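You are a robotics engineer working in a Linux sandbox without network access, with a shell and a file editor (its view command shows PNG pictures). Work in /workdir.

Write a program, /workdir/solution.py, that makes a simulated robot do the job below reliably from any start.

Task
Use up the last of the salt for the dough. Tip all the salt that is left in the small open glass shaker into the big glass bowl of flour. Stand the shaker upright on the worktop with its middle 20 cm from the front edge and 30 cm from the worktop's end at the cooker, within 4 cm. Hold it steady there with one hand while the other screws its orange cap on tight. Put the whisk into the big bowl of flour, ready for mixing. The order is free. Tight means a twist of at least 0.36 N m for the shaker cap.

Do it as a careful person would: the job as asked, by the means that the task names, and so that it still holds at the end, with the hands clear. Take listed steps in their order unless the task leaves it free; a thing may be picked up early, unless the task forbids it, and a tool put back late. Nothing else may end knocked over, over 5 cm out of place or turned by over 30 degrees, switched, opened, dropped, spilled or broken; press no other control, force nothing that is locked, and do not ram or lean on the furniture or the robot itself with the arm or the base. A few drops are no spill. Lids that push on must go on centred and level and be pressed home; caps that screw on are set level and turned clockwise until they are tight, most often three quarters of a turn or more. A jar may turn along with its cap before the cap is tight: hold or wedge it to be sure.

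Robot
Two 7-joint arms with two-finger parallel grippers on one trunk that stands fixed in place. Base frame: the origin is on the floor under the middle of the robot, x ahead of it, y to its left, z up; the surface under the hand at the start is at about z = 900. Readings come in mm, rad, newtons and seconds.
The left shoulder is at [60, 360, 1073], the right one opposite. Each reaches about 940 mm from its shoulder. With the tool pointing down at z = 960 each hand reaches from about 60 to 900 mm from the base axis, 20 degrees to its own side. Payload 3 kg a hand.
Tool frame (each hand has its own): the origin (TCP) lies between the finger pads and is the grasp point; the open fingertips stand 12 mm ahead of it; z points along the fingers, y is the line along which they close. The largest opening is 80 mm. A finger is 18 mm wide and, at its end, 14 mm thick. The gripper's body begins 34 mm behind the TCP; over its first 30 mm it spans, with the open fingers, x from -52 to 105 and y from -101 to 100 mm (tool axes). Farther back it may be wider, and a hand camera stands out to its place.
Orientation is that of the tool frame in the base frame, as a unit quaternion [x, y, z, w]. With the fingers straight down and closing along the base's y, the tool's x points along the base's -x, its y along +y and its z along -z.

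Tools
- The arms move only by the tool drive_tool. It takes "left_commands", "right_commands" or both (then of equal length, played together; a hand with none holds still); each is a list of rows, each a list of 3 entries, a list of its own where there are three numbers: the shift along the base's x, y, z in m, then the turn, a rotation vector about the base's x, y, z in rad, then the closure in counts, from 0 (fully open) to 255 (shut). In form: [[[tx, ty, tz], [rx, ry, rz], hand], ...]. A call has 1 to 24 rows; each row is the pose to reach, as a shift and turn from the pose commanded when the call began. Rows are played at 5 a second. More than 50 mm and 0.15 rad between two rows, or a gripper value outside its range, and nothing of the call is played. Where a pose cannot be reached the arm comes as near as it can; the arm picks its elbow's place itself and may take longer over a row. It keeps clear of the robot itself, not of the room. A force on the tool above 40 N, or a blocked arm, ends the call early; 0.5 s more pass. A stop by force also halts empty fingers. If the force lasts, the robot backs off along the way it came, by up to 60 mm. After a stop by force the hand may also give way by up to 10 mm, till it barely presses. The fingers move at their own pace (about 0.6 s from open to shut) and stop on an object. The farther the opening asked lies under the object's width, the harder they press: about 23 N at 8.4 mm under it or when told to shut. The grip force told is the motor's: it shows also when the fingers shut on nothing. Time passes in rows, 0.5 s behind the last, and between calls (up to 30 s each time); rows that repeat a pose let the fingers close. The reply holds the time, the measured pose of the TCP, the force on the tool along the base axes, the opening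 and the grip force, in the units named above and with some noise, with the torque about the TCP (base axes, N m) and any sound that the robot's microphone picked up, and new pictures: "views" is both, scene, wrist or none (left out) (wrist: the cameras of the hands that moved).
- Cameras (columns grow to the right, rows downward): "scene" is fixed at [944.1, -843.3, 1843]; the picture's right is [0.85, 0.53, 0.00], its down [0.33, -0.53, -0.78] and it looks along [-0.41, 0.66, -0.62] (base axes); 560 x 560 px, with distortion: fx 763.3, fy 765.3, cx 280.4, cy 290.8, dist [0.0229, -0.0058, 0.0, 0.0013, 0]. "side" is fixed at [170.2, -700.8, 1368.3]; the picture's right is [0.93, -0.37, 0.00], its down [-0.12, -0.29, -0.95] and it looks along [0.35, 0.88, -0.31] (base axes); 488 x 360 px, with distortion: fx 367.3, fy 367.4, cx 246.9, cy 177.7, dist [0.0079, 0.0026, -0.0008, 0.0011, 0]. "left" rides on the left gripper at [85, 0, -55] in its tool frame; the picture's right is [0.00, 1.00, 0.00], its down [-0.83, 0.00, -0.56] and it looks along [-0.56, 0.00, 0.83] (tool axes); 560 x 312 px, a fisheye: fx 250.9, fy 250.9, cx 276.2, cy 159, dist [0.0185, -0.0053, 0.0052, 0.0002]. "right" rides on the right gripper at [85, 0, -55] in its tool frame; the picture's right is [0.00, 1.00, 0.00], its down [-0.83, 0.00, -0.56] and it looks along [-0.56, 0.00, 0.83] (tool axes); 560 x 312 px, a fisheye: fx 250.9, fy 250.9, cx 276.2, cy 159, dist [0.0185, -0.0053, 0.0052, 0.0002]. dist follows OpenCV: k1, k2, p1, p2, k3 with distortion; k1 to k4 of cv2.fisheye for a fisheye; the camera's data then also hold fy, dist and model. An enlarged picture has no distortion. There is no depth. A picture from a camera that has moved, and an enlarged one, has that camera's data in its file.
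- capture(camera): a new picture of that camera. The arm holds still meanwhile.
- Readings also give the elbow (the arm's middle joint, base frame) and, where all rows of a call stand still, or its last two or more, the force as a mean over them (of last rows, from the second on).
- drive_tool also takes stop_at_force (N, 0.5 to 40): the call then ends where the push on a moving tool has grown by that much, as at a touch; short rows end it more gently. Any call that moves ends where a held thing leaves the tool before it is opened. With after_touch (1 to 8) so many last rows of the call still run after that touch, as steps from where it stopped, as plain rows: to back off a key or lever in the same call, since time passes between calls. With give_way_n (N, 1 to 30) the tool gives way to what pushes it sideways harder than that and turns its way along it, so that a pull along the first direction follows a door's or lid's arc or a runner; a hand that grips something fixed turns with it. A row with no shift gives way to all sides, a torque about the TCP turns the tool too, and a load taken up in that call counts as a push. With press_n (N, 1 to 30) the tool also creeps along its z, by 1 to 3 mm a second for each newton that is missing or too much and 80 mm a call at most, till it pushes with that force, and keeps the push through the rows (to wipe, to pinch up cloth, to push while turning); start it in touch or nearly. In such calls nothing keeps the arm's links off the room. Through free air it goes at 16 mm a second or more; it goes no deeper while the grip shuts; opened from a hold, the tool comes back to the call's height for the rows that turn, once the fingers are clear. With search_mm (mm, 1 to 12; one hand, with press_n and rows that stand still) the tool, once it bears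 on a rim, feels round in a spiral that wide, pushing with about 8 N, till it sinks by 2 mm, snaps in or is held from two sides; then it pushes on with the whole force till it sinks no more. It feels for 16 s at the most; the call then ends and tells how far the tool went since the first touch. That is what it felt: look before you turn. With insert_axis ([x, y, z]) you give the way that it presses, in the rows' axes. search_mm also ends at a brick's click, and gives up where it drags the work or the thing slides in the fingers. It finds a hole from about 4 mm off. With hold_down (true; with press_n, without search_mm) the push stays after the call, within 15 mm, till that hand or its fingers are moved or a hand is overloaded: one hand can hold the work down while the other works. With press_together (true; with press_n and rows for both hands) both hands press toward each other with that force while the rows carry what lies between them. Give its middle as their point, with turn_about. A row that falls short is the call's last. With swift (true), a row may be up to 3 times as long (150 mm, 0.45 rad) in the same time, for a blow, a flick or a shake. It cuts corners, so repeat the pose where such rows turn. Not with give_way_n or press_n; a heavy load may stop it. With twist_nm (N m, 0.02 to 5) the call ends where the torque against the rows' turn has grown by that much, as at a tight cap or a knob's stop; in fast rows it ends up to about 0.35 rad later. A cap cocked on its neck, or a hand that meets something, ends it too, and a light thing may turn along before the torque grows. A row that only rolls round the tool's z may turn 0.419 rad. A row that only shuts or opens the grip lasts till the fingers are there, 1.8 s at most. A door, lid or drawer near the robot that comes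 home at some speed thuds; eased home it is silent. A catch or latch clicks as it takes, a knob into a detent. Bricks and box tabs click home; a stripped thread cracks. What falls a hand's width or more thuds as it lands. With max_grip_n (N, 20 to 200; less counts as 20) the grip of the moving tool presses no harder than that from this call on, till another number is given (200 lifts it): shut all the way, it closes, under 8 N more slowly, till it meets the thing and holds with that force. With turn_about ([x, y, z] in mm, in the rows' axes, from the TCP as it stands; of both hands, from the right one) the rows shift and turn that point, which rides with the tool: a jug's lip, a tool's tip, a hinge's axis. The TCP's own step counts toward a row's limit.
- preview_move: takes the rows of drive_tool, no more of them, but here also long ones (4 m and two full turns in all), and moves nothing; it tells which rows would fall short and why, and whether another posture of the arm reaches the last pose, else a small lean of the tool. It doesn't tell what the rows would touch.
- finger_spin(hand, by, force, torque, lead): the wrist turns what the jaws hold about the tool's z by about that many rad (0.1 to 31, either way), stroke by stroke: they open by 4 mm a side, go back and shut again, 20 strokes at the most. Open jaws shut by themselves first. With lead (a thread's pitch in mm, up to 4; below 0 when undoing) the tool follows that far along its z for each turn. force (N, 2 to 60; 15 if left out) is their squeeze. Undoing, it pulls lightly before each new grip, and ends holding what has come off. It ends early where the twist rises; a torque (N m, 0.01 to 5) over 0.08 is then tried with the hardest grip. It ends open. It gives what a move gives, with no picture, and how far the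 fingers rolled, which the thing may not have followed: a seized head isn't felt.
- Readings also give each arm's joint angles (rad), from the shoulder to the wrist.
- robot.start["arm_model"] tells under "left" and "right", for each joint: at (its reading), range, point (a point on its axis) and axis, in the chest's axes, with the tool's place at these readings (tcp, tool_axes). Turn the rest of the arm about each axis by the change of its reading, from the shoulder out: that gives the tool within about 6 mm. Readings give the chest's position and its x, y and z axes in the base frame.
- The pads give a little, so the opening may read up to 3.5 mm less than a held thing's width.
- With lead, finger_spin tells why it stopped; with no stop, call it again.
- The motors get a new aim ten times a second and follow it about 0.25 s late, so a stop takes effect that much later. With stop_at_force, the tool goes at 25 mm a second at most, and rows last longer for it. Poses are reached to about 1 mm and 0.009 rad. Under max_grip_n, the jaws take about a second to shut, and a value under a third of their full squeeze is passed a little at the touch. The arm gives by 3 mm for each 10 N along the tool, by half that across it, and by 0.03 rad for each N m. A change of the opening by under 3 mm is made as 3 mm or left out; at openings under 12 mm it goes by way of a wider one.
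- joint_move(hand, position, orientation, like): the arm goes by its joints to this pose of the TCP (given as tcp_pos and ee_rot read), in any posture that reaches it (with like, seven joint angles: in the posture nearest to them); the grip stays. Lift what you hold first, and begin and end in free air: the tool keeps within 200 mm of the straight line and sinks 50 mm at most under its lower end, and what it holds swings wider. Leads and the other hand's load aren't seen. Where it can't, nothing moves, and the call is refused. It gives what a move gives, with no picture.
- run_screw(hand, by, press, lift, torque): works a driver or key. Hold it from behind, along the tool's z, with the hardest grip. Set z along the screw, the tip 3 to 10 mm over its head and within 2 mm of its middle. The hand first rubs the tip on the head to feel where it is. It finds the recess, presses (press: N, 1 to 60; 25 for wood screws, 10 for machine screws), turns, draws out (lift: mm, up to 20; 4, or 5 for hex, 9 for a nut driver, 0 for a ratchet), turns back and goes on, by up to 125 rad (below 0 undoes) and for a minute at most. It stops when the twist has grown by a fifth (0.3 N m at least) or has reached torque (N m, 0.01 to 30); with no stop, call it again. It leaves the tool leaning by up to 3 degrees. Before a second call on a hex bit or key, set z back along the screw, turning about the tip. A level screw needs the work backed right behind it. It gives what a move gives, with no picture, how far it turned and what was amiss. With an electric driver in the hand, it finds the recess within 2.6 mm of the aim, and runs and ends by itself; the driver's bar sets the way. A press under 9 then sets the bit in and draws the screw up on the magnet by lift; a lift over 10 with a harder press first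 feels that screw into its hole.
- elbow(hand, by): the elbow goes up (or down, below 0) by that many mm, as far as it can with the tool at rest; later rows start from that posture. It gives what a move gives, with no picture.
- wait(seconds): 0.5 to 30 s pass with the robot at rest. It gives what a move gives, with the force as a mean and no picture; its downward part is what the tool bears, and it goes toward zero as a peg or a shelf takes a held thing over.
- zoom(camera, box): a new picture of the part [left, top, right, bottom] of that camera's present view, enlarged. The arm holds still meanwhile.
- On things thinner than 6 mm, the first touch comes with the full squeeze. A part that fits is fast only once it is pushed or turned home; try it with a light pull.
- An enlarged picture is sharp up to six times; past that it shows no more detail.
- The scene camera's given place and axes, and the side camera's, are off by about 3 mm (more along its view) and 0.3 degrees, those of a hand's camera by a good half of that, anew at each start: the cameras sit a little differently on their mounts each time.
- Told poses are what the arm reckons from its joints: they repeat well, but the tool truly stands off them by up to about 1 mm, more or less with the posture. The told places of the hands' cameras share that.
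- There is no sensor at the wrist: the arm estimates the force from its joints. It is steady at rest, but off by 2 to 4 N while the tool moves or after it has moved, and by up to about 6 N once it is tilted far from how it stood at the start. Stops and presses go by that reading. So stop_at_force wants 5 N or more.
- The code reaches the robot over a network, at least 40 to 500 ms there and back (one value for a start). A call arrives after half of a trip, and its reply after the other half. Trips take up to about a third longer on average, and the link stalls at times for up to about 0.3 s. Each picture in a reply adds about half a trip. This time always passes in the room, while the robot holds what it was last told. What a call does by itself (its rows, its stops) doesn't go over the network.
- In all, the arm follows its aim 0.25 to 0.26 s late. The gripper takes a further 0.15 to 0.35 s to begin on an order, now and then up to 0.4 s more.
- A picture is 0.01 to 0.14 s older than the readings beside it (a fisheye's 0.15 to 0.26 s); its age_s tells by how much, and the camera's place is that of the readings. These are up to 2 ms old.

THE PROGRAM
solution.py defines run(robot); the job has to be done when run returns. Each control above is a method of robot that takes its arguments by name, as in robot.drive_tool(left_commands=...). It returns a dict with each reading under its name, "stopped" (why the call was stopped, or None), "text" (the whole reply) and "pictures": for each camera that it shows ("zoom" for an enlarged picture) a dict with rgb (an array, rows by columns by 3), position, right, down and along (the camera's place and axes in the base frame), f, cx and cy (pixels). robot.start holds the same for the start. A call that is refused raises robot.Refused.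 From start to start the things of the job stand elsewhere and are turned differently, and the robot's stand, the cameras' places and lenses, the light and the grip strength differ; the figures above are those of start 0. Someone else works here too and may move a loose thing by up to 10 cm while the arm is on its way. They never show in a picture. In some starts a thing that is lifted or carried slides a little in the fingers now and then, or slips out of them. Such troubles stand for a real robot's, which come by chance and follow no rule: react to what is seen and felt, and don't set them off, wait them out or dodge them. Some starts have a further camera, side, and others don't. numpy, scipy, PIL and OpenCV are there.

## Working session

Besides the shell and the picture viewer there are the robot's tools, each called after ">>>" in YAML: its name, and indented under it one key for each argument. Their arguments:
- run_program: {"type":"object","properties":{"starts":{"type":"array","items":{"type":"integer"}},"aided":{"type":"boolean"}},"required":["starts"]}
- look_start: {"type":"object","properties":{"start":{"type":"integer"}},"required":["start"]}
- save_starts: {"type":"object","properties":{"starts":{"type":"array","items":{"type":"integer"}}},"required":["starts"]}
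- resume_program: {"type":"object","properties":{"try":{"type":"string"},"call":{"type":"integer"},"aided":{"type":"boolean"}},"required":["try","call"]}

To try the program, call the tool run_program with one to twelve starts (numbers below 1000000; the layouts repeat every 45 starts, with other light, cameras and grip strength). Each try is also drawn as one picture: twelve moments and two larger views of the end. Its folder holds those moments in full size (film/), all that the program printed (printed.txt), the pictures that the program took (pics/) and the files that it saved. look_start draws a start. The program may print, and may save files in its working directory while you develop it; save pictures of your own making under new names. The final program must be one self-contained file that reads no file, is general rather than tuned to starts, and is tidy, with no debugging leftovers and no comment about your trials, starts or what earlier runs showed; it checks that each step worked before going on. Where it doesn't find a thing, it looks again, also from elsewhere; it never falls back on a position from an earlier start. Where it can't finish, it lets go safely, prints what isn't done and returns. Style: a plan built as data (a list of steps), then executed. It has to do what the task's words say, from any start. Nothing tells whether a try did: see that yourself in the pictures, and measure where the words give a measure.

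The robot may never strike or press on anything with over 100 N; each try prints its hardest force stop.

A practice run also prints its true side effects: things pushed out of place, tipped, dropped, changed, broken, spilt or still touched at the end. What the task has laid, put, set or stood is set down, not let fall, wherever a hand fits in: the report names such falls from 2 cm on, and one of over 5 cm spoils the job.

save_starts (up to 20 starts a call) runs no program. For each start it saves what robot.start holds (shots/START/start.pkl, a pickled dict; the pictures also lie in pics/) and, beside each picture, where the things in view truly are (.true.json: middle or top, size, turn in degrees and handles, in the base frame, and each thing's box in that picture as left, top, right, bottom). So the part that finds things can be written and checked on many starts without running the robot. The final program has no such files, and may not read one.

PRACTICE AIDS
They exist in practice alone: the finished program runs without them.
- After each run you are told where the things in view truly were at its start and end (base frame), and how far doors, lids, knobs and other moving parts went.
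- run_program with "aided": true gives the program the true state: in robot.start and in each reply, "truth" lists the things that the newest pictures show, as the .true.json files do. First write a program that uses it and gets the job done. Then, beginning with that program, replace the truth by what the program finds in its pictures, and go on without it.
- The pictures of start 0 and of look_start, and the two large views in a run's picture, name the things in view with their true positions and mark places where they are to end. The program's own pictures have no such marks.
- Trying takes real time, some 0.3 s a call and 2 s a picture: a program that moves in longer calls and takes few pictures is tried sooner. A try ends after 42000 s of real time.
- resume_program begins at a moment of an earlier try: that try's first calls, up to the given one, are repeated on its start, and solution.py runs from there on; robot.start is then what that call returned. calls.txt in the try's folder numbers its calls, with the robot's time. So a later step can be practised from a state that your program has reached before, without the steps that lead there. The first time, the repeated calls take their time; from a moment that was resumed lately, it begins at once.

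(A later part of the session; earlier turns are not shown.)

```bash
cd /workdir && ls && wc -l src/*.py && ls runs/034_start39 runs/034_start39/pics | head -60
```

```text
dry.py
keep_021.py
keep_029.py
keep_032.py
keep_034.py
mk.sh
mont.py
off.py
ov.py
pics
runs
shots
sm.sh
sm2.sh
solution.py
src
src_bak_030
start0
t1.py
t10.py
t11.py
t12.py
t13.py
t14.py
t2.py
t3.py
t4.py
t5.py
t6.py
t7.py
t8.py
t9.py
t_3177.py
t_cover.py
t_dbg.py
t_dbg2.py
t_plan.py
t_plan2.py
t_plan3.py
t_some.py
t_wh.py
tab.py
   54 src/body.py
   34 src/const.py
  116 src/core.py
   77 src/dev.py
   30 src/e1.py
   37 src/e2.py
   17 src/e20.py
   27 src/e21.py
   34 src/e22.py
   21 src/e23.py
   16 src/e3.py
   29 src/e4.py
   24 src/e5.py
   19 src/e6.py
  648 src/job.py
  132 src/rig.py
   64 src/rig0.py
  369 src/see.py
   64 src/view.py
 1812 total
runs/034_start39:
calls.txt
film
film.png
pics
printed.txt
solution.py

runs/034_start39/pics:
000_left.json
000_left.png
000_right.json
000_right.png
000_scene.json
000_scene.png
000_side.json
000_side.png
001_left.json
001_left.png
002_right.json
002_right.png
005_right.json
005_right.png
008_right.json
008_right.png
010_right.json
010_right.png
013_right.json
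013_right.png
015_right.json
015_right.png
019_left.json
019_left.png
021_left.json
021_left.png
024_left.json
024_left.png
026_left.json
026_left.png
032_right.json
032_right.png
035_right.json
035_right.png
037_right.json
037_right.png
040_right.json
040_right.png
044_left.json
044_left.png
046_left.json
046_left.png
049_left.json
049_left.png
051_left.json
051_left.png
055_right.json
055_right.png
061_right.json
061_right.png
064_right.json
```

```bash
cd /workdir && cat src/const.py src/core.py src/view.py
```

```text
"""Empty the salt shaker into the bowl of flour, stand it in its place, screw its cap on, put the whisk in the bowl.

Lengths are in mm and angles in rad, in the robot's base frame. Things are found with the cameras on the hands.
"""
import functools
from collections import namedtuple

import cv2
import numpy as np
from scipy import ndimage, optimize, spatial
from scipy.spatial.transform import Rotation

DEG = np.pi / 180
UP = np.array([0.0, 0.0, 1.0])
ARM_RADIUS = 58.0

# The job: the shaker's place, measured from the worktop's front edge and from its end at the cooker.
PLACE_FROM_FRONT, PLACE_FROM_END, PLACE_TOLERANCE = 200.0, 300.0, 40.0
TIGHT_NM = 0.36

# The things.
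TOP = 900.0
BOWL_RADIUS, RIM = 130.5, TOP + 118.0
SHAKER_RADIUS, RING_RADIUS, BORE_RADIUS, SHAKER_HEIGHT = 22.0, 16.5, 15.55, 98.0
MOUTH = TOP + SHAKER_HEIGHT
CAP_RADIUS, CAP_HEIGHT, CAP_OVERLAP = 21.0, 21.5, 15.0
CAPPED_TOP = MOUTH + 4.0
CAP_PROFILE = [(0, 18.5), (-0.3, 19.6), (-0.9, 20.4), (-1.7, 20.85)] + [
    (depth, CAP_RADIUS) for depth in np.linspace(-2.6, -CAP_HEIGHT, 12)]
HANDLE_RADIUS, HANDLE_LENGTH = 12.5, 115.0


class Trouble(Exception):
    """A step did not go as it should."""


def unit(v):
    v = np.asarray(v, float)
    return v / np.linalg.norm(v)


def heading(azimuth):
    return np.array([np.cos(azimuth), np.sin(azimuth), 0.0])


def turn(vector):
    return cv2.Rodrigues(np.asarray(vector, float))[0]


def turn_between(a, b):
    """Rotation vector, in base axes, that takes orientation a to b."""
    return Rotation.from_matrix(b @ a.T).as_rotvec()


def at(xy, z):
    return np.array([xy[0], xy[1], z], float)


def apart(a, b):
    return np.linalg.norm(np.asarray(a)[:2] - np.asarray(b)[:2])


def tool_axes(azimuth, dip):
    """Tool orientation with level jaws: the fingers point along the azimuth,
    dip rad under the horizontal, and the camera is on the upper or front side."""
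    z = heading(azimuth) * np.cos(dip) - UP * np.sin(dip)
    x = heading(azimuth) * np.sin(dip) + UP * np.cos(dip)
    return np.column_stack([x, np.cross(z, x), z])


def swung_to(R, azimuth):
    """A slanted tool orientation turned about the vertical until the fingers point along the azimuth."""
    return turn(UP * (azimuth - np.arctan2(R[1, 2], R[0, 2]))) @ R


class Arm:
    """Kinematics of one arm, to choose postures that keep clear of the joints' limits."""

    def __init__(self, model, chest, chest_axes):
        axes = np.array(chest_axes, float).T
        self.home = np.array(model["at"])
        self.low, self.high = np.array(model["range"]).T
        self.points = np.array(model["point"]) @ axes.T + chest
        self.axes = np.array([unit(a) for a in model["axis"]]) @ axes.T
        self.tcp = axes @ model["tcp"] + chest
        self.tool = Rotation.from_matrix(axes @ np.array(model["tool_axes"]).T).as_matrix()

    def forward(self, q):
        R, t = np.eye(3), np.zeros(3)
        points, axes = np.empty((7, 3)), np.empty((7, 3))
        for i in range(7):
            points[i], axes[i] = R @ self.points[i] + t, R @ self.axes[i]
            R = R @ turn(self.axes[i] * (q[i] - self.home[i]))
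            t = points[i] - R @ self.points[i]
        return R @ self.tcp + t, R @ self.tool, points, axes

    def overreach(self, p, R):
        """By how much the stretched arm falls short of where that pose needs its wrist."""
        shoulder, elbow, wrist = self.points[[0, 3, 5]]
        have, want = (shoulder - p) @ R, (wrist - self.tcp) @ self.tool
        gap = np.hypot(np.hypot(*have[:2]) - np.hypot(*want[:2]), have[2] - want[2])
        return gap - np.linalg.norm(elbow - shoulder) - np.linalg.norm(wrist - elbow)

    def solve(self, p, R, seed, rest=None, slack=1.0, margin=0.06, steps=80):
        if self.overreach(p, R) > slack:
            return None
        q = np.array(seed, float)
        low, high = self.low + margin, self.high - margin
        for k in range(steps):
            p0, R0, points, axes = self.forward(q)
            e = np.r_[(p - p0) / 300.0, turn_between(R0, R)]
            J = np.vstack([np.cross(axes, p0 - points).T / 300.0, axes.T])
            free = np.ones(7)
            for _ in range(2):
                Jf = J * free
                inverse = Jf.T @ np.linalg.inv(Jf @ Jf.T + 1e-3 * np.eye(6))
                dq = inverse @ e
                if rest is not None and k < steps - 15:
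                    pull = 0.3 * (rest - q) * np.array([1, 1, 1, .3, .5, .3, .1]) * free
                    dq += pull - inverse @ (Jf @ pull)
                stuck = ((q <= low) & (dq < 0)) | ((q >= high) & (dq > 0))
                if not stuck.any():
                    break
                free[stuck] = 0
            q = np.clip(q + dq * min(1.0, 0.3 / (np.abs(dq).max() + 1e-9)), low, high)
            if np.abs(dq).max() < 1e-3:
                break
        p0, R0 = self.forward(q)[:2]
        ok = np.linalg.norm(p - p0) < slack and np.linalg.norm(turn_between(R0, R)) < 0.01 * slack
        return q if ok else None

    def forearm(self, q):
        """Points along the forearm and across the wrist; the arm lies within ARM_RADIUS of them."""
        points, axes = self.forward(q)[2:]
        across = 70 * axes[5]
        return np.vstack([np.linspace(points[3], points[5], 12), points[5] + across, points[5] - across])

    def follows(self, q, poses, obstacles=(), slack=1.0):
        for p, R in poses:
            q = self.solve(p, R, q, slack=slack)
            if q is None or any(obstacle.distance(self.forearm(q)) < ARM_RADIUS for obstacle in obstacles):
                return False
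        return True

    def upright_rests(self, p):
        """Elbow-up postures that face p, with the last joint in three parts of its range."""
        dx, dy = (p - self.points[0])[:2]
        facing = np.arctan2(dy, dx) * self.axes[0][2]
        return [[facing, 0.3, 0, 1.8, 0, 1.2, self.low[6] + share * (self.high[6] - self.low[6])]
                for share in (0.5, 0.15, 0.85)]


class View:
    """One picture with its camera: projects base-frame points and samples colours at them."""

    def __init__(self, picture):
        self.rgb = np.asarray(picture["rgb"], np.float32)
        self.position = np.array(picture["position"], float)
        self.axes = np.array([picture["right"], picture["down"], picture["along"]], float)
        self.focal = np.array([picture["f"], picture.get("fy", picture["f"])])
        self.centre = np.array([picture["cx"], picture["cy"]])
        self.dist = picture["dist"] if picture.get("model") == "fisheye" else None
        self.size = np.array(self.rgb.shape[1::-1])
        self.clear = np.ones(self.rgb.shape[:2], np.uint8)

    def project(self, points):
        d = (np.asarray(points, float) - self.position) @ self.axes.T
        r = np.hypot(d[..., 0], d[..., 1]) + 1e-9
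        angle = np.arctan2(r, d[..., 2])
        if self.dist is None:
            radius = np.tan(np.minimum(angle, 1.5))
        else:
            radius = angle * (1 + sum(k * angle ** (2 * i + 2) for i, k in enumerate(self.dist)))
        return d[..., :2] * (radius / r)[..., None] * self.focal + self.centre, angle

    def hide(self, points):
        """Mark the outline of a convex body as blocking the view."""
        pixels, angle = self.project(points)
        ahead = (angle < 1.4) & (np.linalg.norm(points - self.position, axis=1) > 35)
        if ahead.sum() >= 3:
            hull = cv2.convexHull(np.int32(pixels[ahead]))
            cv2.fillConvexPoly(self.clear, hull, 0)
            cv2.polylines(self.clear, [hull], True, 0, 5)

    def sample(self, points, image=None):
        """Values at a two-dimensional array of points, and which of the points are in sight."""
        pixels, angle = self.project(points)
        pixels = pixels.astype(np.float32)
        values = cv2.remap(self.rgb if image is None else image, pixels, None, cv2.INTER_LINEAR,
                           borderMode=cv2.BORDER_REPLICATE)
        seen = cv2.remap(self.clear, pixels, None, cv2.INTER_NEAREST) > 0
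        return values, seen & (angle < 1.05)


class Grid:
    """A raster of the base frame's xy plane: rows run along x, columns along y."""

    def __init__(self, low, high, cell):
        self.low, self.cell = np.array(low[:2], float), cell
        self.x, self.y = np.meshgrid(np.arange(low[0], high[0], cell), np.arange(low[1], high[1], cell),
                                     indexing="ij")

    def points(self, z):
        return np.stack([self.x, self.y, np.full_like(self.x, z)], -1)

    def place(self, index):
        return self.low + np.array(index[:2]) * self.cell

    def index(self, place):
        return tuple(np.round((place[:2] - self.low) / self.cell).astype(int))

    def read(self, image, xy, outside=0.0):
        index = (np.asarray(xy)[..., :2] - self.low) / self.cell
        return ndimage.map_coordinates(image, np.moveaxis(index, -1, 0), order=1, cval=outside)
```

```bash
cd /workdir && cat src/see.py
```

```text
def brightness(rgb):
    return np.log(rgb.mean(-1) + 8.0)


def tint(rgb):
    """Blue-against-red and green-against-both, free of the brightness."""
    r, g, b = np.moveaxis(np.log(rgb + 8.0), -1, 0)
    return np.stack([b - r, g - (r + b) / 2], -1)


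def orangeness(rgb):
    """Above zero on the cap's orange; nearly linear across its outline."""
    r, g, b = np.moveaxis(rgb, -1, 0)
    return np.minimum(0.52 * r - b, 1.5 * (r - 1.12 * g)) - 6.0


def weighted(image, seen, kernel):
    """Mean of the image under the kernel at each cell, over the seen cells, and the share that is seen."""
    kernel = np.float32(kernel) / np.sum(kernel)
    share = cv2.filter2D(np.float32(seen), -1, kernel, borderType=cv2.BORDER_CONSTANT)
    total = cv2.filter2D(np.float32(image * seen), -1, kernel, borderType=cv2.BORDER_CONSTANT)
    return total / np.maximum(share, 0.05), share


def offsets(reach, cell):
    n = int(np.ceil(reach / cell))
    return np.mgrid[-n:n + 1, -n:n + 1] * cell


def peaks(score, grid, least, spacing, count):
    score, found = score.copy(), []
    while len(found) < count and score.max() > least:
        place = grid.place(np.unravel_index(score.argmax(), score.shape))
        found.append((place, float(score.max())))
        score[np.hypot(grid.x - place[0], grid.y - place[1]) < spacing] = -np.inf
    return found


def miss(origin, rays, centre, axis, profile):
    """How far each ray passes outside a solid of revolution given as (height, radius) pairs."""
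    heights, radii = np.array(profile, float).T
    middles = centre + heights[:, None] * axis
    reach = ((middles - origin) @ axis)[:, None] / (rays @ axis)
    hits = origin + reach[..., None] * rays
    return (np.linalg.norm(hits - middles[:, None], axis=-1) - radii[:, None]).min(0)


def spokes(centre, axis, radii, count=90):
    """Points on radial lines round an axis, as an array of lines by radii."""
    first = unit(np.cross(axis, [0.31, 0.95, 0.02]))
    angles = np.linspace(0, 2 * np.pi, count, endpoint=False)[:, None]
    ways = np.cos(angles) * first + np.sin(angles) * np.cross(axis, first)
    return centre + ways[:, None] * np.asarray(radii, float)[:, None]


def fit_solid(view, points, centre, axis, profile, free_height, hinge, scale):
    """Fit the pose of a solid of revolution to points on its outline. It may tilt about the hinge only.
    Returns its centre, its axis and which of the points agree."""
    rays = points - view.position

    def pose(v):
        return centre + [v[0], v[1], v[2] * free_height], axis if hinge is None else turn(hinge * v[3] / 20) @ axis

    def misses(v):
        return np.r_[miss(view.position, rays, *pose(v), profile), 1e-3 * v]

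    v = np.zeros(4)
    for softness in (4 * scale, scale):
        v = optimize.least_squares(misses, v, loss="cauchy", f_scale=softness).x
    return (*pose(v), np.abs(misses(v)[:-4]) < 2 * scale)


def find_corner(view):
    """The worktop's front corner at the cooker and the direction of its end edge, or None."""
    grid = Grid((200, -750), (900, 300), 2.0)
    rgb, seen = view.sample(grid.points(TOP))
    ahead = seen & (grid.x > 500) & (grid.x < 750) & (grid.y > -350) & (grid.y < 0)
    if ahead.sum() < 500:
        return None
    marble = np.median(rgb[ahead], 0)
    unlike = ((tint(rgb) - tint(marble)) ** 2).sum(-1) / 0.09 ** 2
    unlike += ((brightness(rgb) - brightness(marble)) / 0.3) ** 2
    like = np.where(seen, np.exp(-unlike), np.nan)

    def best_step(origin, along, across, span, shifts):
        lines = origin + shifts[:, None, None] * across + span[:, None] * along
        step = grid.read(like, lines + 5 * across, np.nan) - grid.read(like, lines - 5 * across, np.nan)
        score = ndimage.gaussian_filter1d(np.nan_to_num(step).mean(1), 2.0)
        return score.max(), shifts[score.argmax()]

    fronts = []
    for angle in np.arange(-8, 8.1, 0.5) * DEG:
        back, left = heading(angle)[:2], heading(angle + np.pi / 2)[:2]
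        score, shift = best_step(np.zeros(2), left, back, np.arange(-420, 280, 6.0), np.arange(250, 600, 1.0))
        fronts.append((score, angle, shift * back))
    score, angle, front = max(fronts, key=lambda f: f[0])
    back, left = heading(angle)[:2], heading(angle + np.pi / 2)[:2]
    end_score, shift = best_step(front, back, left, np.arange(10, 200, 3.0), np.arange(-700, -250, 1.0))
    if score < 0.25 or end_score < 0.3:
        return None
    return at(front + shift * left, TOP), angle


def find_bowl(view, low, high):
    """The middle of the big blue bowl, from the outline of its rim, or None."""
    grid = Grid(np.array(low[:2]) - 160, np.array(high[:2]) + 160, 2.5)
    rgb, seen = view.sample(grid.points(RIM))
    dx, dy = offsets(BOWL_RADIUS + 5, grid.cell)
    r = np.hypot(dx, dy) + 1e-9
    ring = np.abs(r - BOWL_RADIUS) < 2
    slopes = [ndimage.gaussian_filter(np.log(rgb[..., 0] + 8), 1.0, order=order) for order in ((1, 0), (0, 1))]
    votes = sum(cv2.filter2D(slope * seen / (np.hypot(*slopes) + 0.05), -1, ring * way / r / ring.sum(),
                             borderType=cv2.BORDER_CONSTANT) for slope, way in zip(slopes, (dx, dy)))
    blue, _ = weighted(tint(rgb)[..., 0] > 0.4, seen, r < BOWL_RADIUS)
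    found = peaks(votes * (blue > 0.2), grid, 0.2, 100, 1)
    if not found:
        return None
    centre = at(found[0][0], RIM)
    radii = np.arange(BOWL_RADIUS - 9, BOWL_RADIUS + 9, 0.5)
    lines = spokes(centre, UP, radii, 120)
    rgb, seen = view.sample(lines)
    rise = ndimage.gaussian_filter1d(rgb[..., 0], 2.5, axis=1, order=1)
    use = seen.all(1) & (rise.max(1) > 2.0)
    if use.sum() < 35:
        return None
    edge = lines[np.arange(len(lines)), rise.argmax(1)][use]
    centre, _, agree = fit_solid(view, edge, centre, UP, [(0, BOWL_RADIUS)], False, None, 1.2)
    return at(centre, TOP) if agree.sum() >= 30 else None


def ring_candidates(view, low, high, count=4):
    """Places where something like the shaker's dark mouth ring shows at the height of its mouth."""
    grid = Grid(low, high, 1.0)
    rgb, seen = view.sample(grid.points(MOUTH))
    grey = cv2.GaussianBlur(brightness(rgb), (0, 0), 0.7)
    dark = np.minimum(cv2.morphologyEx(grey, cv2.MORPH_BLACKHAT, np.ones((9, 9), np.uint8)), 0.5)
    dx, dy = offsets(28, grid.cell)
    r, sector = np.hypot(dx, dy), np.floor(np.arctan2(dy, dx) / (np.pi / 4)) % 8
    on = np.sort([weighted(dark, seen, (np.abs(r - RING_RADIUS) < 1.3) & (sector == k))[0] for k in range(8)], 0)
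    off, share = weighted(dark, seen, (r < 11) | ((r > 23) & (r < 27)))
    score = (on[1:5].mean(0) - off) * (share > 0.6)
    return [at(place, MOUTH) for place, _ in peaks(score, grid, 0.04, 25, count)]


def at_height(view, point, z):
    """A point moved along its line of sight to a known height, or None if its apparent size says otherwise."""
    drop = view.position[2] - z
    if abs(point[2] - z) > 5 + 0.07 * drop:
        return None
    return view.position + (point - view.position) * drop / (view.position[2] - point[2])


def fit_ring(view, centre, axis=UP, hinge=None):
    """Pose of the shaker's mouth ring near a guess, as centre and axis, or None."""
    for width in (5.0, 2.5, 1.6):
        step = 0.1
        radii = np.arange(RING_RADIUS - width - 2.5, RING_RADIUS + width + 2.5, step)
        lines = spokes(centre, axis, radii)
        rgb, seen = view.sample(lines)
        grey = ndimage.gaussian_filter1d(rgb.mean(-1), 0.35 / step, axis=1)
        side = int(2.4 / step)
        flank = np.minimum(grey[:, :-2 * side], grey[:, 2 * side:])
        band = ndimage.uniform_filter1d(grey, int(1.8 / step) | 1, axis=1)[:, side:-side]
        depth = 1 - band / (flank + 1)
        use = seen.all(1) & (depth.max(1) > 0.2)
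        if use.sum() < 30:
            return None
        deepest = np.where(depth > 0.2, band, np.inf).argmin(1)
        points = lines[np.arange(len(lines)), deepest + side][use]
        scale = max(0.2, 0.4 * np.linalg.norm(centre - view.position) / view.focal[0])
        centre, axis, agree = fit_solid(view, points, centre, axis, [(0, RING_RADIUS)], True, hinge, scale)
    return (centre, axis) if agree.sum() >= 45 else None


def fit_standing_shaker(view, mouth):
    found = fit_ring(view, mouth)
    return found and at_height(view, found[0], MOUTH)


def fit_mouth(view, centre):
    """The middle of the shaker's mouth seen from close above, from the inner edge of its dark ring, or None."""
    for reach in (6.0, 2.0, 1.2):
        lines = spokes(centre, UP, np.arange(BORE_RADIUS - reach, BORE_RADIUS + reach + 2, 0.1))
        rgb, seen = view.sample(lines)
        grey = brightness(rgb)
        dark_behind = ndimage.uniform_filter1d(grey, 10, axis=1)[:, 12:] < np.median(grey.min(1)) + 0.55
        fall = -ndimage.gaussian_filter1d(grey, 2.5, axis=1, order=1)[:, :-12] * dark_behind
        use = seen.all(1) & (fall.max(1) > 0.03)
        if use.sum() < 40:
            return None
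        edge = lines[np.arange(len(lines)), fall.argmax(1)][use]
        centre, _, agree = fit_solid(view, edge, centre, UP, [(0, BORE_RADIUS)], True, None, 0.2)
    return at_height(view, centre, MOUTH) if agree.sum() >= 55 else None


def cap_candidates(view, low, high, top):
    """Places of lone orange patches of about the cap's size whose top would be at that height."""
    grid = Grid(low, high, 1.5)
    rgb, seen = view.sample(grid.points(top - CAP_HEIGHT / 2))
    orange = np.float32(orangeness(rgb) > 0)
    r = np.hypot(*offsets(50, grid.cell))
    inside, share = weighted(orange, seen, r < 19)
    outside, _ = weighted(orange, seen, (r > 30) & (r < 48))
    score = cv2.GaussianBlur((inside - 2 * outside) * share, (0, 0), 2.0)
    return [at(place, top) for place, _ in peaks(score, grid, 0.45, 30, 3)]


def fit_cap(view, top, axis=UP, hinge=None):
    """Pose of the cap from its orange outline, as the middle of its top and its axis, or None."""
    middle, step = top - axis * CAP_HEIGHT / 2, 0.1
    lines = spokes(middle, unit(view.position - middle), np.arange(6, 42, step), 120)
    rgb, seen = view.sample(lines)
    rows, along = np.arange(len(lines)), np.arange(lines.shape[1])
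    orange = orangeness(rgb) > 0
    last = along[-1] - orange[:, ::-1].argmax(1)
    warm = ndimage.gaussian_filter1d(-tint(rgb)[..., 0], 2.0, axis=1)
    beyond = (along > last[:, None]) & (warm < np.median(warm[:, -1]) + 0.22)
    distance = np.linalg.norm(middle - view.position)
    pixel = distance / view.focal[0]
    fall = -ndimage.gaussian_filter1d(rgb[..., 0] - rgb[..., 2], max(2.0, pixel / step), axis=1, order=1)
    near = np.abs(along - beyond.argmax(1)[:, None]) < max(8, 2.5 * pixel / step)
    edge = np.where(near, fall, -np.inf).argmax(1)
    use = orange.any(1) & beyond.any(1) & seen[rows, np.minimum(edge + 10, along[-1])]
    if use.sum() < 40:
        return None
    top, axis, agree = fit_solid(view, lines[rows, edge][use], top, axis, CAP_PROFILE, True, hinge,
                                 max(0.0015 * distance, 0.5 * pixel))
    return (top, axis) if agree.sum() >= max(45, 0.6 * use.sum()) else None


def fit_lone_cap(view, top):
    """The middle of a level cap's top. All of that has to be evenly orange, which egg yolks are not."""
    found = fit_cap(view, top)
    if found is None:
        return None
    rgb, seen = view.sample(spokes(found[0], UP, np.arange(12, 18.0)))
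    grey = brightness(rgb)
    even = np.abs(grey - ndimage.uniform_filter(grey, (15, 5), mode=("wrap", "nearest"))) < 0.1
    return at_height(view, found[0], top[2]) if np.mean(seen & even & (tint(rgb)[..., 0] < -0.3)) > 0.9 else None


def blackness(rgb, seen):
    light = np.percentile(rgb.max(-1)[seen], 75)
    return np.clip((0.55 - rgb.max(-1) / light) / 0.15, 0, 1) * (np.abs(tint(rgb)[..., 0]) < 0.4)


def strip(view, middle, azimuth, along, across, rise=0.0):
    """Colours on a strip that runs through a point, as an array of places along it by places across it."""
    line = middle + along[:, None] * heading(azimuth) + UP * np.reshape(rise, (-1, 1))
    return view.sample(line[:, None] + across[:, None] * heading(azimuth + np.pi / 2))


def black_bars(view, low, high):
    """Dark bars as wide as the whisk's handle, each as its middle and its direction, the clearest first."""
    grid, level = Grid(np.array(low[:2]) - 90, np.array(high[:2]) + 90, 2.0), TOP + HANDLE_RADIUS + 2
    rgb, seen = view.sample(grid.points(level))
    if seen.mean() < 0.1:
        return []
    black = blackness(rgb, seen)
    dx, dy = offsets(75, grid.cell)
    angles, scores = np.arange(0, 180, 6) * DEG, []
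    for angle in angles:
        along = np.abs(dx * np.cos(angle) + dy * np.sin(angle))
        across = np.abs(dy * np.cos(angle) - dx * np.sin(angle))
        inside, share = weighted(black, seen, (along < 54) & (across < 9))
        outside, _ = weighted(black, seen, (along < 66) & (across > 17) & (across < 30))
        scores.append((inside - outside) * share * (grid.x > low[0]) * (grid.y > low[1]))
    best = np.argmax(scores, 0)
    bars = [fit_flanks(view, at(place, level), angles[best[grid.index(place)]])
            for place, _ in peaks(np.max(scores, 0), grid, 0.7, 60, 8)]
    return [bar for bar in bars if bar is not None]


def fit_flanks(view, middle, angle):
    along, across = np.arange(-44, 45, 4.0), np.arange(-26, 26.1, 0.5)
    for _ in range(2):
        rgb, seen = strip(view, middle, angle, along, across)
        slope = ndimage.gaussian_filter1d(rgb.max(-1), 2.5, axis=1, order=1)
        first, second = across[slope.argmin(1)], across[slope.argmax(1)]
        use = seen.all(1) & (second - first > 18) & (second - first < 34)
        if use.sum() < 14:
            return None
        gain, shift = np.polyfit(along[use], (first + second)[use] / 2, 1)
        middle, angle = middle + shift * heading(angle + np.pi / 2), angle + np.arctan(gain)
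    return middle, angle


def bar_end(view, middle, azimuth):
    """How far from that middle a dark bar ends in that direction; infinite if no end is seen."""
    along = np.arange(25, 95, 0.5)
    rgb, seen = strip(view, middle, azimuth, along, np.array([-8.0, -6.5, 6.5, 8.0]))
    grey = rgb.max(-1).mean(1)
    rise = ndimage.gaussian_filter1d(grey / (grey[:20].mean() + 8), 4.0, order=1) * seen.all(1)
    sight = middle + along[rise.argmax()] * heading(azimuth) - view.position
    return along[rise.argmax()] - 8 * abs(sight @ heading(azimuth) / sight[2]) if rise.max() > 0.025 else np.inf


def wiriness(view, middle, azimuth):
    """How much thin dark lines fill both halves of a whisk's bulb on that end of a handle, and not its sides."""
    along, across = np.arange(75, 200, 2.0), np.arange(-50, 50.1, 1.0)
    rgb, seen = strip(view, middle, azimuth, along, across, along / 14 + 2)
    thin = cv2.morphologyEx(np.log(rgb.max(-1) + 8), cv2.MORPH_BLACKHAT, np.ones((1, 15), np.uint8))
    thin = np.minimum(thin, 0.4) * seen
    u = across / np.interp(along, [60, 120, 180, 200], [7, 17, 34, 33])[:, None]
    left, right, beside = ((thin * part).sum(1) / part.sum(1)
                           for part in (np.abs(u - 0.5) <= 0.5, np.abs(u + 0.5) <= 0.5, np.abs(np.abs(u) - 1.6) < 0.4))
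    return np.median(np.minimum(left, right) - beside)


def whisk_pose(view, middle, azimuth):
    collar = bar_end(view, middle, azimuth)
    return (middle + (collar - HANDLE_LENGTH / 2) * heading(azimuth), azimuth) if np.isfinite(collar) else None


def find_whisk(view, low, high):
    """The whisk lying on the worktop: the middle of its handle and the azimuth toward its wires, or None."""
    ends = [(middle, angle + flip) for middle, angle in black_bars(view, low, high) for flip in (0, np.pi)
            if abs(bar_end(view, middle, angle) + bar_end(view, middle, angle + np.pi) - HANDLE_LENGTH) < 20]
    wires = [wiriness(view, *end) for end in ends]
    return whisk_pose(view, *ends[np.argmax(wires)]) if max(wires, default=0) > 0.01 else None


def refind_whisk(view, middle, azimuth):
    """The same from close by, where only the handle is in sight: it has to lie much as it did before."""
    for place, angle in black_bars(view, middle - 40, middle + 40):
        if apart(place, middle) < 40 and abs(np.cos(angle - azimuth)) > 0.95:
            return whisk_pose(view, place, angle + np.pi * (np.cos(angle - azimuth) < 0))
    return None


def kept_outline(before, after):
    """The share of the outline of a dark thing between the fingers that is still where it was in the picture."""
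    old, new = (np.stack([ndimage.gaussian_filter(brightness(view.rgb), 6, order=order) for order in ((0, 1), (1, 0))])
                for view in (before, after))
    strength = (old ** 2).sum(0)
    central = np.abs(np.arange(before.size[0]) - before.centre[0]) < 70
    zone = ndimage.binary_erosion(before.clear, iterations=10) & central
    outline = zone & (strength > np.percentile(strength[zone], 92))
    return np.mean((old * new).sum(0)[outline] > 0.3 * strength[outline])


def handle_in_bowl(view, bowl):
    """How clearly a black handle slopes up from the inside of the bowl and out over its rim, from 0 to 1."""
    grid = Grid(bowl - 190, bowl + 190, 2.0)
    r = np.hypot(grid.x - bowl[0], grid.y - bowl[1])
    rgb, seen = view.sample(grid.points(0) + UP * (RIM + 14 + 0.4 * (np.clip(r, 40, 170) - BOWL_RADIUS))[..., None])
    if seen.mean() < 0.5:
        return 0.0
    black, along, scores = blackness(rgb, seen) * seen, np.arange(-40, 41, 2.0)[:, None], []
    for azimuth in np.arange(0, 360, 3) * DEG:
        for skew in np.arange(-30, 31, 6) * DEG:
            line = bowl + 102 * heading(azimuth) + along * heading(azimuth + skew)
            across = np.array([-26, -22, -5, 0, 5, 22, 26])[:, None, None] * heading(azimuth + skew + np.pi / 2)
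            share = grid.read(black, line + across).mean(1)
            scores.append(share[2:5].mean() - share[[0, 1, 5, 6]].mean())
    return max(scores)


def graininess(view, foot):
    """How much more speckled the floor of the standing shaker is than the worktop beside it. Grains of salt
    make it so; the glass alone only makes streaks along the line of sight."""
    ahead = unit(at(foot - view.position, 0))
    along, across = np.mgrid[-16:12:0.2, -34:34:0.2]
    floor = at(foot, TOP + 8) + along[..., None] * ahead + across[..., None] * np.cross(UP, ahead)
    grey = brightness(view.sample(floor)[0])
    specks = np.abs(ndimage.gaussian_filter(grey, (2, 2.5)) - ndimage.gaussian_filter(grey, (4, 2.5)))
    return np.median(specks[np.abs(across) < 11]) / (np.median(specks[np.abs(across) > 27]) + 3e-4)
```

```bash
cd /workdir && cat src/body.py src/rig.py src/dev.py
```

```text
def box_points(low, high, spacing=10.0):
    sides = [np.linspace(a, b, int((b - a) / spacing) + 2) for a, b in zip(low, high)]
    grid = np.stack(np.meshgrid(*sides, indexing="ij"), -1)
    shell = np.ones(grid.shape[:3], bool)
    shell[1:-1, 1:-1, 1:-1] = False
    return grid[shell]


@functools.lru_cache(maxsize=None)
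def hand_parts(opening):
    """Convex parts of a hand in its tool frame, each as points on its surface."""
    gap = opening / 2
    finger = [box_points((-9, gap, -10), (9, gap + 15, 12), 6),
              np.vstack([box_points((-9, gap + 2, -11), (9, gap + 16, -10), 6),
                         box_points((-11, gap + 8, -34), (11, gap + 27, -24), 6)])]
    palm = [box_points((-20, y, -100), (20, y + 34, -34), 8) for y in range(-102, 102, 34)]
    for part in palm:
        part[:, 0] *= 1 + (-34 - part[:, 2]) / 120
    camera = box_points((-12, -12, -25), (12, 12, 0), 8) @ turn([0, -0.593, 0]).T + [85, 0, -55]
    stalk = np.vstack([box_points((-5, -5, -5), (5, 5, 5), 20) + knot
                       for knot in np.linspace((85, 0, -68), (20, 0, -100), 8)])
    block = box_points((-52, -15, -82), (-28, 15, -38), 8)
    wrist = np.array([48 * heading(a) + UP * z for a in np.arange(0, 6.28, 0.2) for z in range(-265, -99, 15)])
    return finger + [part * [1, -1, 1] for part in finger] + palm + [camera, stalk, block, wrist]


def hand_points(p, R, opening):
    return np.vstack(hand_parts(round(opening))) @ R.T + p


class Pillar:
    """Room taken by a round thing that stands on the worktop."""

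    def __init__(self, centre, radius, top):
        self.centre, self.radius, self.top = np.array(centre[:2]), radius, top

    def distance(self, points):
        beside = np.linalg.norm(points[:, :2] - self.centre, axis=1) - self.radius
        return np.hypot(np.maximum(beside, 0), np.maximum(points[:, 2] - self.top, 0)).min()


class OtherHand:
    def __init__(self, p, R, opening):
        self.tree = spatial.cKDTree(hand_points(p, R, opening))

    def distance(self, points):
        return self.tree.query(points)[0].min() - 1.0


def clearance(p, R, opening, obstacles):
    points = hand_points(p, R, opening)
    return min([obstacle.distance(points) for obstacle in obstacles], default=np.inf)


class Rig:
    """The two arms and their cameras."""

    def __init__(self, robot):
        self.robot, self.now = robot, dict(robot.start)
        self.closure = {hand: self.counts(self.width(hand)) for hand in ("left", "right")}
        self.arms, self.lenses, self.mounts = {}, {}, {}
        for hand in self.closure:
            self.arms[hand] = Arm(self.now["arm_model"][hand], self.now["chest position"], self.now["chest axes"])
            self.lenses[hand] = self.call("capture", camera=hand)["pictures"][hand]
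            p, R = self.pose(hand)
            view = View(self.lenses[hand])
            self.mounts[hand] = (view.position - p) @ R, view.axes @ R

    @staticmethod
    def counts(opening):
        return int(np.clip(round(255 * (1 - opening / 80)), 0, 255))

    def call(self, name, **arguments):
        try:
            reply = getattr(self.robot, name)(**arguments)
        except self.robot.Refused as refusal:
            raise Trouble(f"{name} was refused ({refusal})") from None
        self.now.update(reply)
        return reply

    def pose(self, hand):
        return np.array(self.now[hand + "_tcp_pos"], float), Rotation.from_quat(self.now[hand + "_ee_rot"]).as_matrix()

    def joints(self, hand):
        return np.array(self.now[hand + "_joint angles"], float)

    def width(self, hand):
        return self.now[hand + "_grip_width"]

    def twist(self, hand):
        return self.now[hand + "_wrist_torque"][2]

    def play(self, hand, poses, **options):
        """Drive through the poses, one a row. Returns why it was stopped, or None."""
        for first in range(0, len(poses), 24):
            p0, R0 = self.pose(hand)
            rows = [[((p - p0) / 1000).tolist(), turn_between(R0, R).tolist(), self.closure[hand]]
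                    for p, R in poses[first:first + 24]]
            stopped = self.call("drive_tool", **{hand + "_commands": rows}, **options)["stopped"]
            if stopped:
                return stopped
        return None

    def line(self, hand, waypoints, step, swing):
        """Rows along straight lines from where the hand is through the waypoints."""
        poses = [self.pose(hand)]
        for p, R in waypoints:
            p0, R0 = poses[-1]
            w = turn_between(R0, R0 if R is None else R)
            n = int(np.ceil(max(np.linalg.norm(p - p0) / step, np.linalg.norm(w) / swing, 1)))
            poses += [(p0 + (p - p0) * k / n, turn(w * k / n) @ R0) for k in range(1, n + 1)]
        return poses[1:] + poses[-1:]

    def travel(self, hand, waypoints, step=35.0, swing=0.12, **options):
        """Move through the waypoints; anything but arriving is trouble."""
        poses = self.line(hand, waypoints, step, swing)
        stopped = self.play(hand, poses, **options)
        if stopped:
            raise Trouble(f"the {hand} hand was stopped: {stopped}")
        self.expect(hand, *poses[-1])

    def move(self, hand, p, R=None, **options):
        self.travel(hand, [(p, R)], **options)

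    def feel(self, hand, p, force, step=3.0):
        """Move slowly toward p until something is touched. Returns why it was stopped, or None."""
        return self.play(hand, self.line(hand, [(p, None)], step, 0.1), stop_at_force=force)

    def expect(self, hand, p, R):
        p0, R0 = self.pose(hand)
        if np.linalg.norm(p - p0) > 6 or np.linalg.norm(turn_between(R0, R)) > 0.06:
            raise Trouble(f"the {hand} hand did not reach its pose")

    def swing_to(self, hand, p, R, q):
        """Go by the joints into the posture q, through free air."""
        self.call("joint_move", hand=hand, position=p.tolist(), like=q.tolist(),
                  orientation=Rotation.from_matrix(R).as_quat().tolist())
        self.expect(hand, p, R)

    def grip(self, hand, opening, **options):
        self.closure[hand] = self.counts(opening)
        self.play(hand, [self.pose(hand)] * 3, **options)
        return self.width(hand)

    def posture(self, hand, poses, obstacles=(), rests=None):
        """Joint angles at the first pose from which the arm can follow all the poses, or None."""
        arm = self.arms[hand]
        if any(arm.overreach(p, R) > 1 for p, R in poses):
            return None
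        for rest in arm.upright_rests(poses[0][0]) if rests is None else rests:
            first = arm.solve(*poses[0], rest, np.array(rest))
            if first is not None and arm.follows(first, poses[1:], obstacles):
                return first
        return None

    def masked(self, picture, own, level):
        """A view without the parts hidden by the camera's own hand or by the other hand above that level."""
        view = View(picture)
        for hand in self.closure:
            p, R = self.pose(hand)
            for part in hand_parts(round(self.width(hand))):
                points = part @ R.T + p
                if hand == own or points[:, 2].max() > level:
                    view.hide(points)
        return view

    def look(self, hand):
        return self.masked(self.call("capture", camera=hand)["pictures"][hand], hand, TOP)

    def camera(self, hand):
        """The hand's camera where it is now, without a new picture."""
        p, R = self.pose(hand)
        view = View(self.lenses[hand])
        view.position, view.axes = p + R @ self.mounts[hand][0], self.mounts[hand][1] @ R.T
        return view

    def zoom(self, hand, point, radius):
        """An enlarged view of the ball of that radius round a point."""
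        view = self.camera(hand)
        pixels = view.project(spokes(point, unit(point - view.position), [radius], 12)[:, 0])[0]
        side = int(np.clip(np.ptp(pixels, axis=0).max(), 90, view.size.min() - 2))
        left, top = np.clip(pixels.mean(0) - side / 2, 0, view.size - 1 - side).astype(int).tolist()
        reply = self.call("zoom", camera=hand, box=[left, top, left + side, top + side])
        return self.masked(reply["pictures"]["zoom"], hand, point[2])


# ---- development logging
np.set_printoptions(precision=1, suppress=True, linewidth=220)
_TRUTH = {}
_N = [0]
import builtins
def LOG(*a, **k):
    with open('log.txt', 'a') as f: builtins.print(*a, file=f)
def print(*a, **k):
    LOG(*a)
    if not str(a[0]).startswith(' ') and not str(a[0]).startswith('Done'): builtins.print(*a)
_call = Rig.call
def _logged(self, name, **k):
    r = _call(self, name, **k); _N[0] += 1
    h = k.get('hand') or ('left' if 'left_commands' in k else 'right' if 'right_commands' in k else None)
    o = f"  [{_N[0]}] t{r.get('time')} {name} {k.get('camera','')}"
    if h: o += f"{h} n{len(k.get(h+'_commands',[]))} {r[h+'_tcp_pos']} F{r[h+'_force']} w{r[h+'_grip_width']} " + ' '.join(f'{a}={b}' for a, b in k.items() if a in ('stop_at_force','twist_nm','press_n'))
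    if r.get('stopped'): o += f" STOP {r['stopped']}"
    snd = [l for l in r.get('text','').split('\n') if 'sound' in l.lower() or 'heard' in l.lower()]
    if snd: o += ' SOUND ' + str(snd)
    for t in r.get('truth') or []:
        if r.get('pictures') and t['name'] in ('salt shaker','shaker cap','whisk','glass mixing bowl'):
            v = (t['centre'], t.get('tilt'), t.get('yaw'))
            if _TRUTH.get(t['name']) != v: o += f"\n        TRUE {t['name']} {v}"
            _TRUTH[t['name']] = v
    print(o, flush=True)
    return r
Rig.call = _logged
def _wrap(cls, name):
    f = getattr(cls, name)
    def g(self, *a, **k):
        r = f(self, *a, **k); print('    ->', name, r, flush=True); return r
    setattr(cls, name, g)
for _n in ('sight_corner','sight_bowl','sight_shaker','sight_cap','sight_whisk','stroke_range'): _wrap(Job, _n)
def _ang(R): return np.degrees([np.arctan2(R[1,0],R[0,0]) if R[2,2]<-0.99 else np.arctan2(R[1,2],R[0,2]), np.arcsin(-R[2,2])])
_ch = Job.choose
def _choose(self, what, hands, options, opening, obstacles, rests=None):
    g = _ch(self, what, hands, options, opening, obstacles, rests); print('    -> choose', what, g.hand, g.p, _ang(g.R), g.q, 'room', round(clearance(g.p, g.R, opening, obstacles))if obstacles else ''); return g
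Job.choose = _choose
_cp = Job.carry_pose
def _carry(self, hand, options, opening, obstacles):
    p, R = _cp(self, hand, options, opening, obstacles); print('    -> carry', p, _ang(R), 'room', round(min(999, clearance(p, R, opening, obstacles)))); return p, R
Job.carry_pose = _carry

import pickle
_mk = Rig.masked
def _masked(self, picture, own, level):
    v = _mk(self, picture, own, level)
    pickle.dump(dict(clear=v.clear.astype(bool), picture={k: picture[k] for k in picture}, poses={h: self.pose(h) for h in self.closure}, widths={h: self.width(h) for h in self.closure}, truth=self.now.get('truth')), open(f'v{_N[0]:03d}.pkl', 'wb'))
    return v
Rig.masked = _masked

def _logfn(name, tag):
    f = globals()[name]
    def g(*a, **k):
        r = f(*a, **k); LOG(tag, r); return r
    globals()[name] = g
for _a, _b in (('graininess', 'GRAIN after'), ('kept_outline', 'KEPT'), ('handle_in_bowl', 'HANDLE'), ('fit_mouth', 'MOUTH')): _logfn(_a, _b)
_st = Job.stroke
def _stroke(self, p, first, last, swing, **o):
    r = _st(self, p, first, last, swing, **o); LOG('stroke', not o, r[0], round(r[1], 2)); return r
Job.stroke = _stroke
_ci = Job.cap_in_hand
def _cih(self, top, axis, t):
    r = _ci(self, top, axis, t); R = self.rig.pose('left')[1]
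    if t: LOG('CAP', r[0] - top, 'dz', round((R @ (r[0] - top))[2], 1), 'tilt', np.degrees(np.arcsin(np.cross(axis, r[1])[1])).round(1))
    return r
Job.cap_in_hand = _cih
_ri = Job.ring_in_hand
def _rih(self, m, axis):
    r = _ri(self, m, axis); LOG('RING', r[0] - m, np.degrees(np.arcsin(np.cross(axis, r[1])[1])).round(1)); return r
Job.ring_in_hand = _rih
def _named(f):
    def g(job): LOG('==', f.__name__); f(job)
    return g
for _s in PLAN: _s.actions[:] = [_named(f) for f in _s.actions]
```

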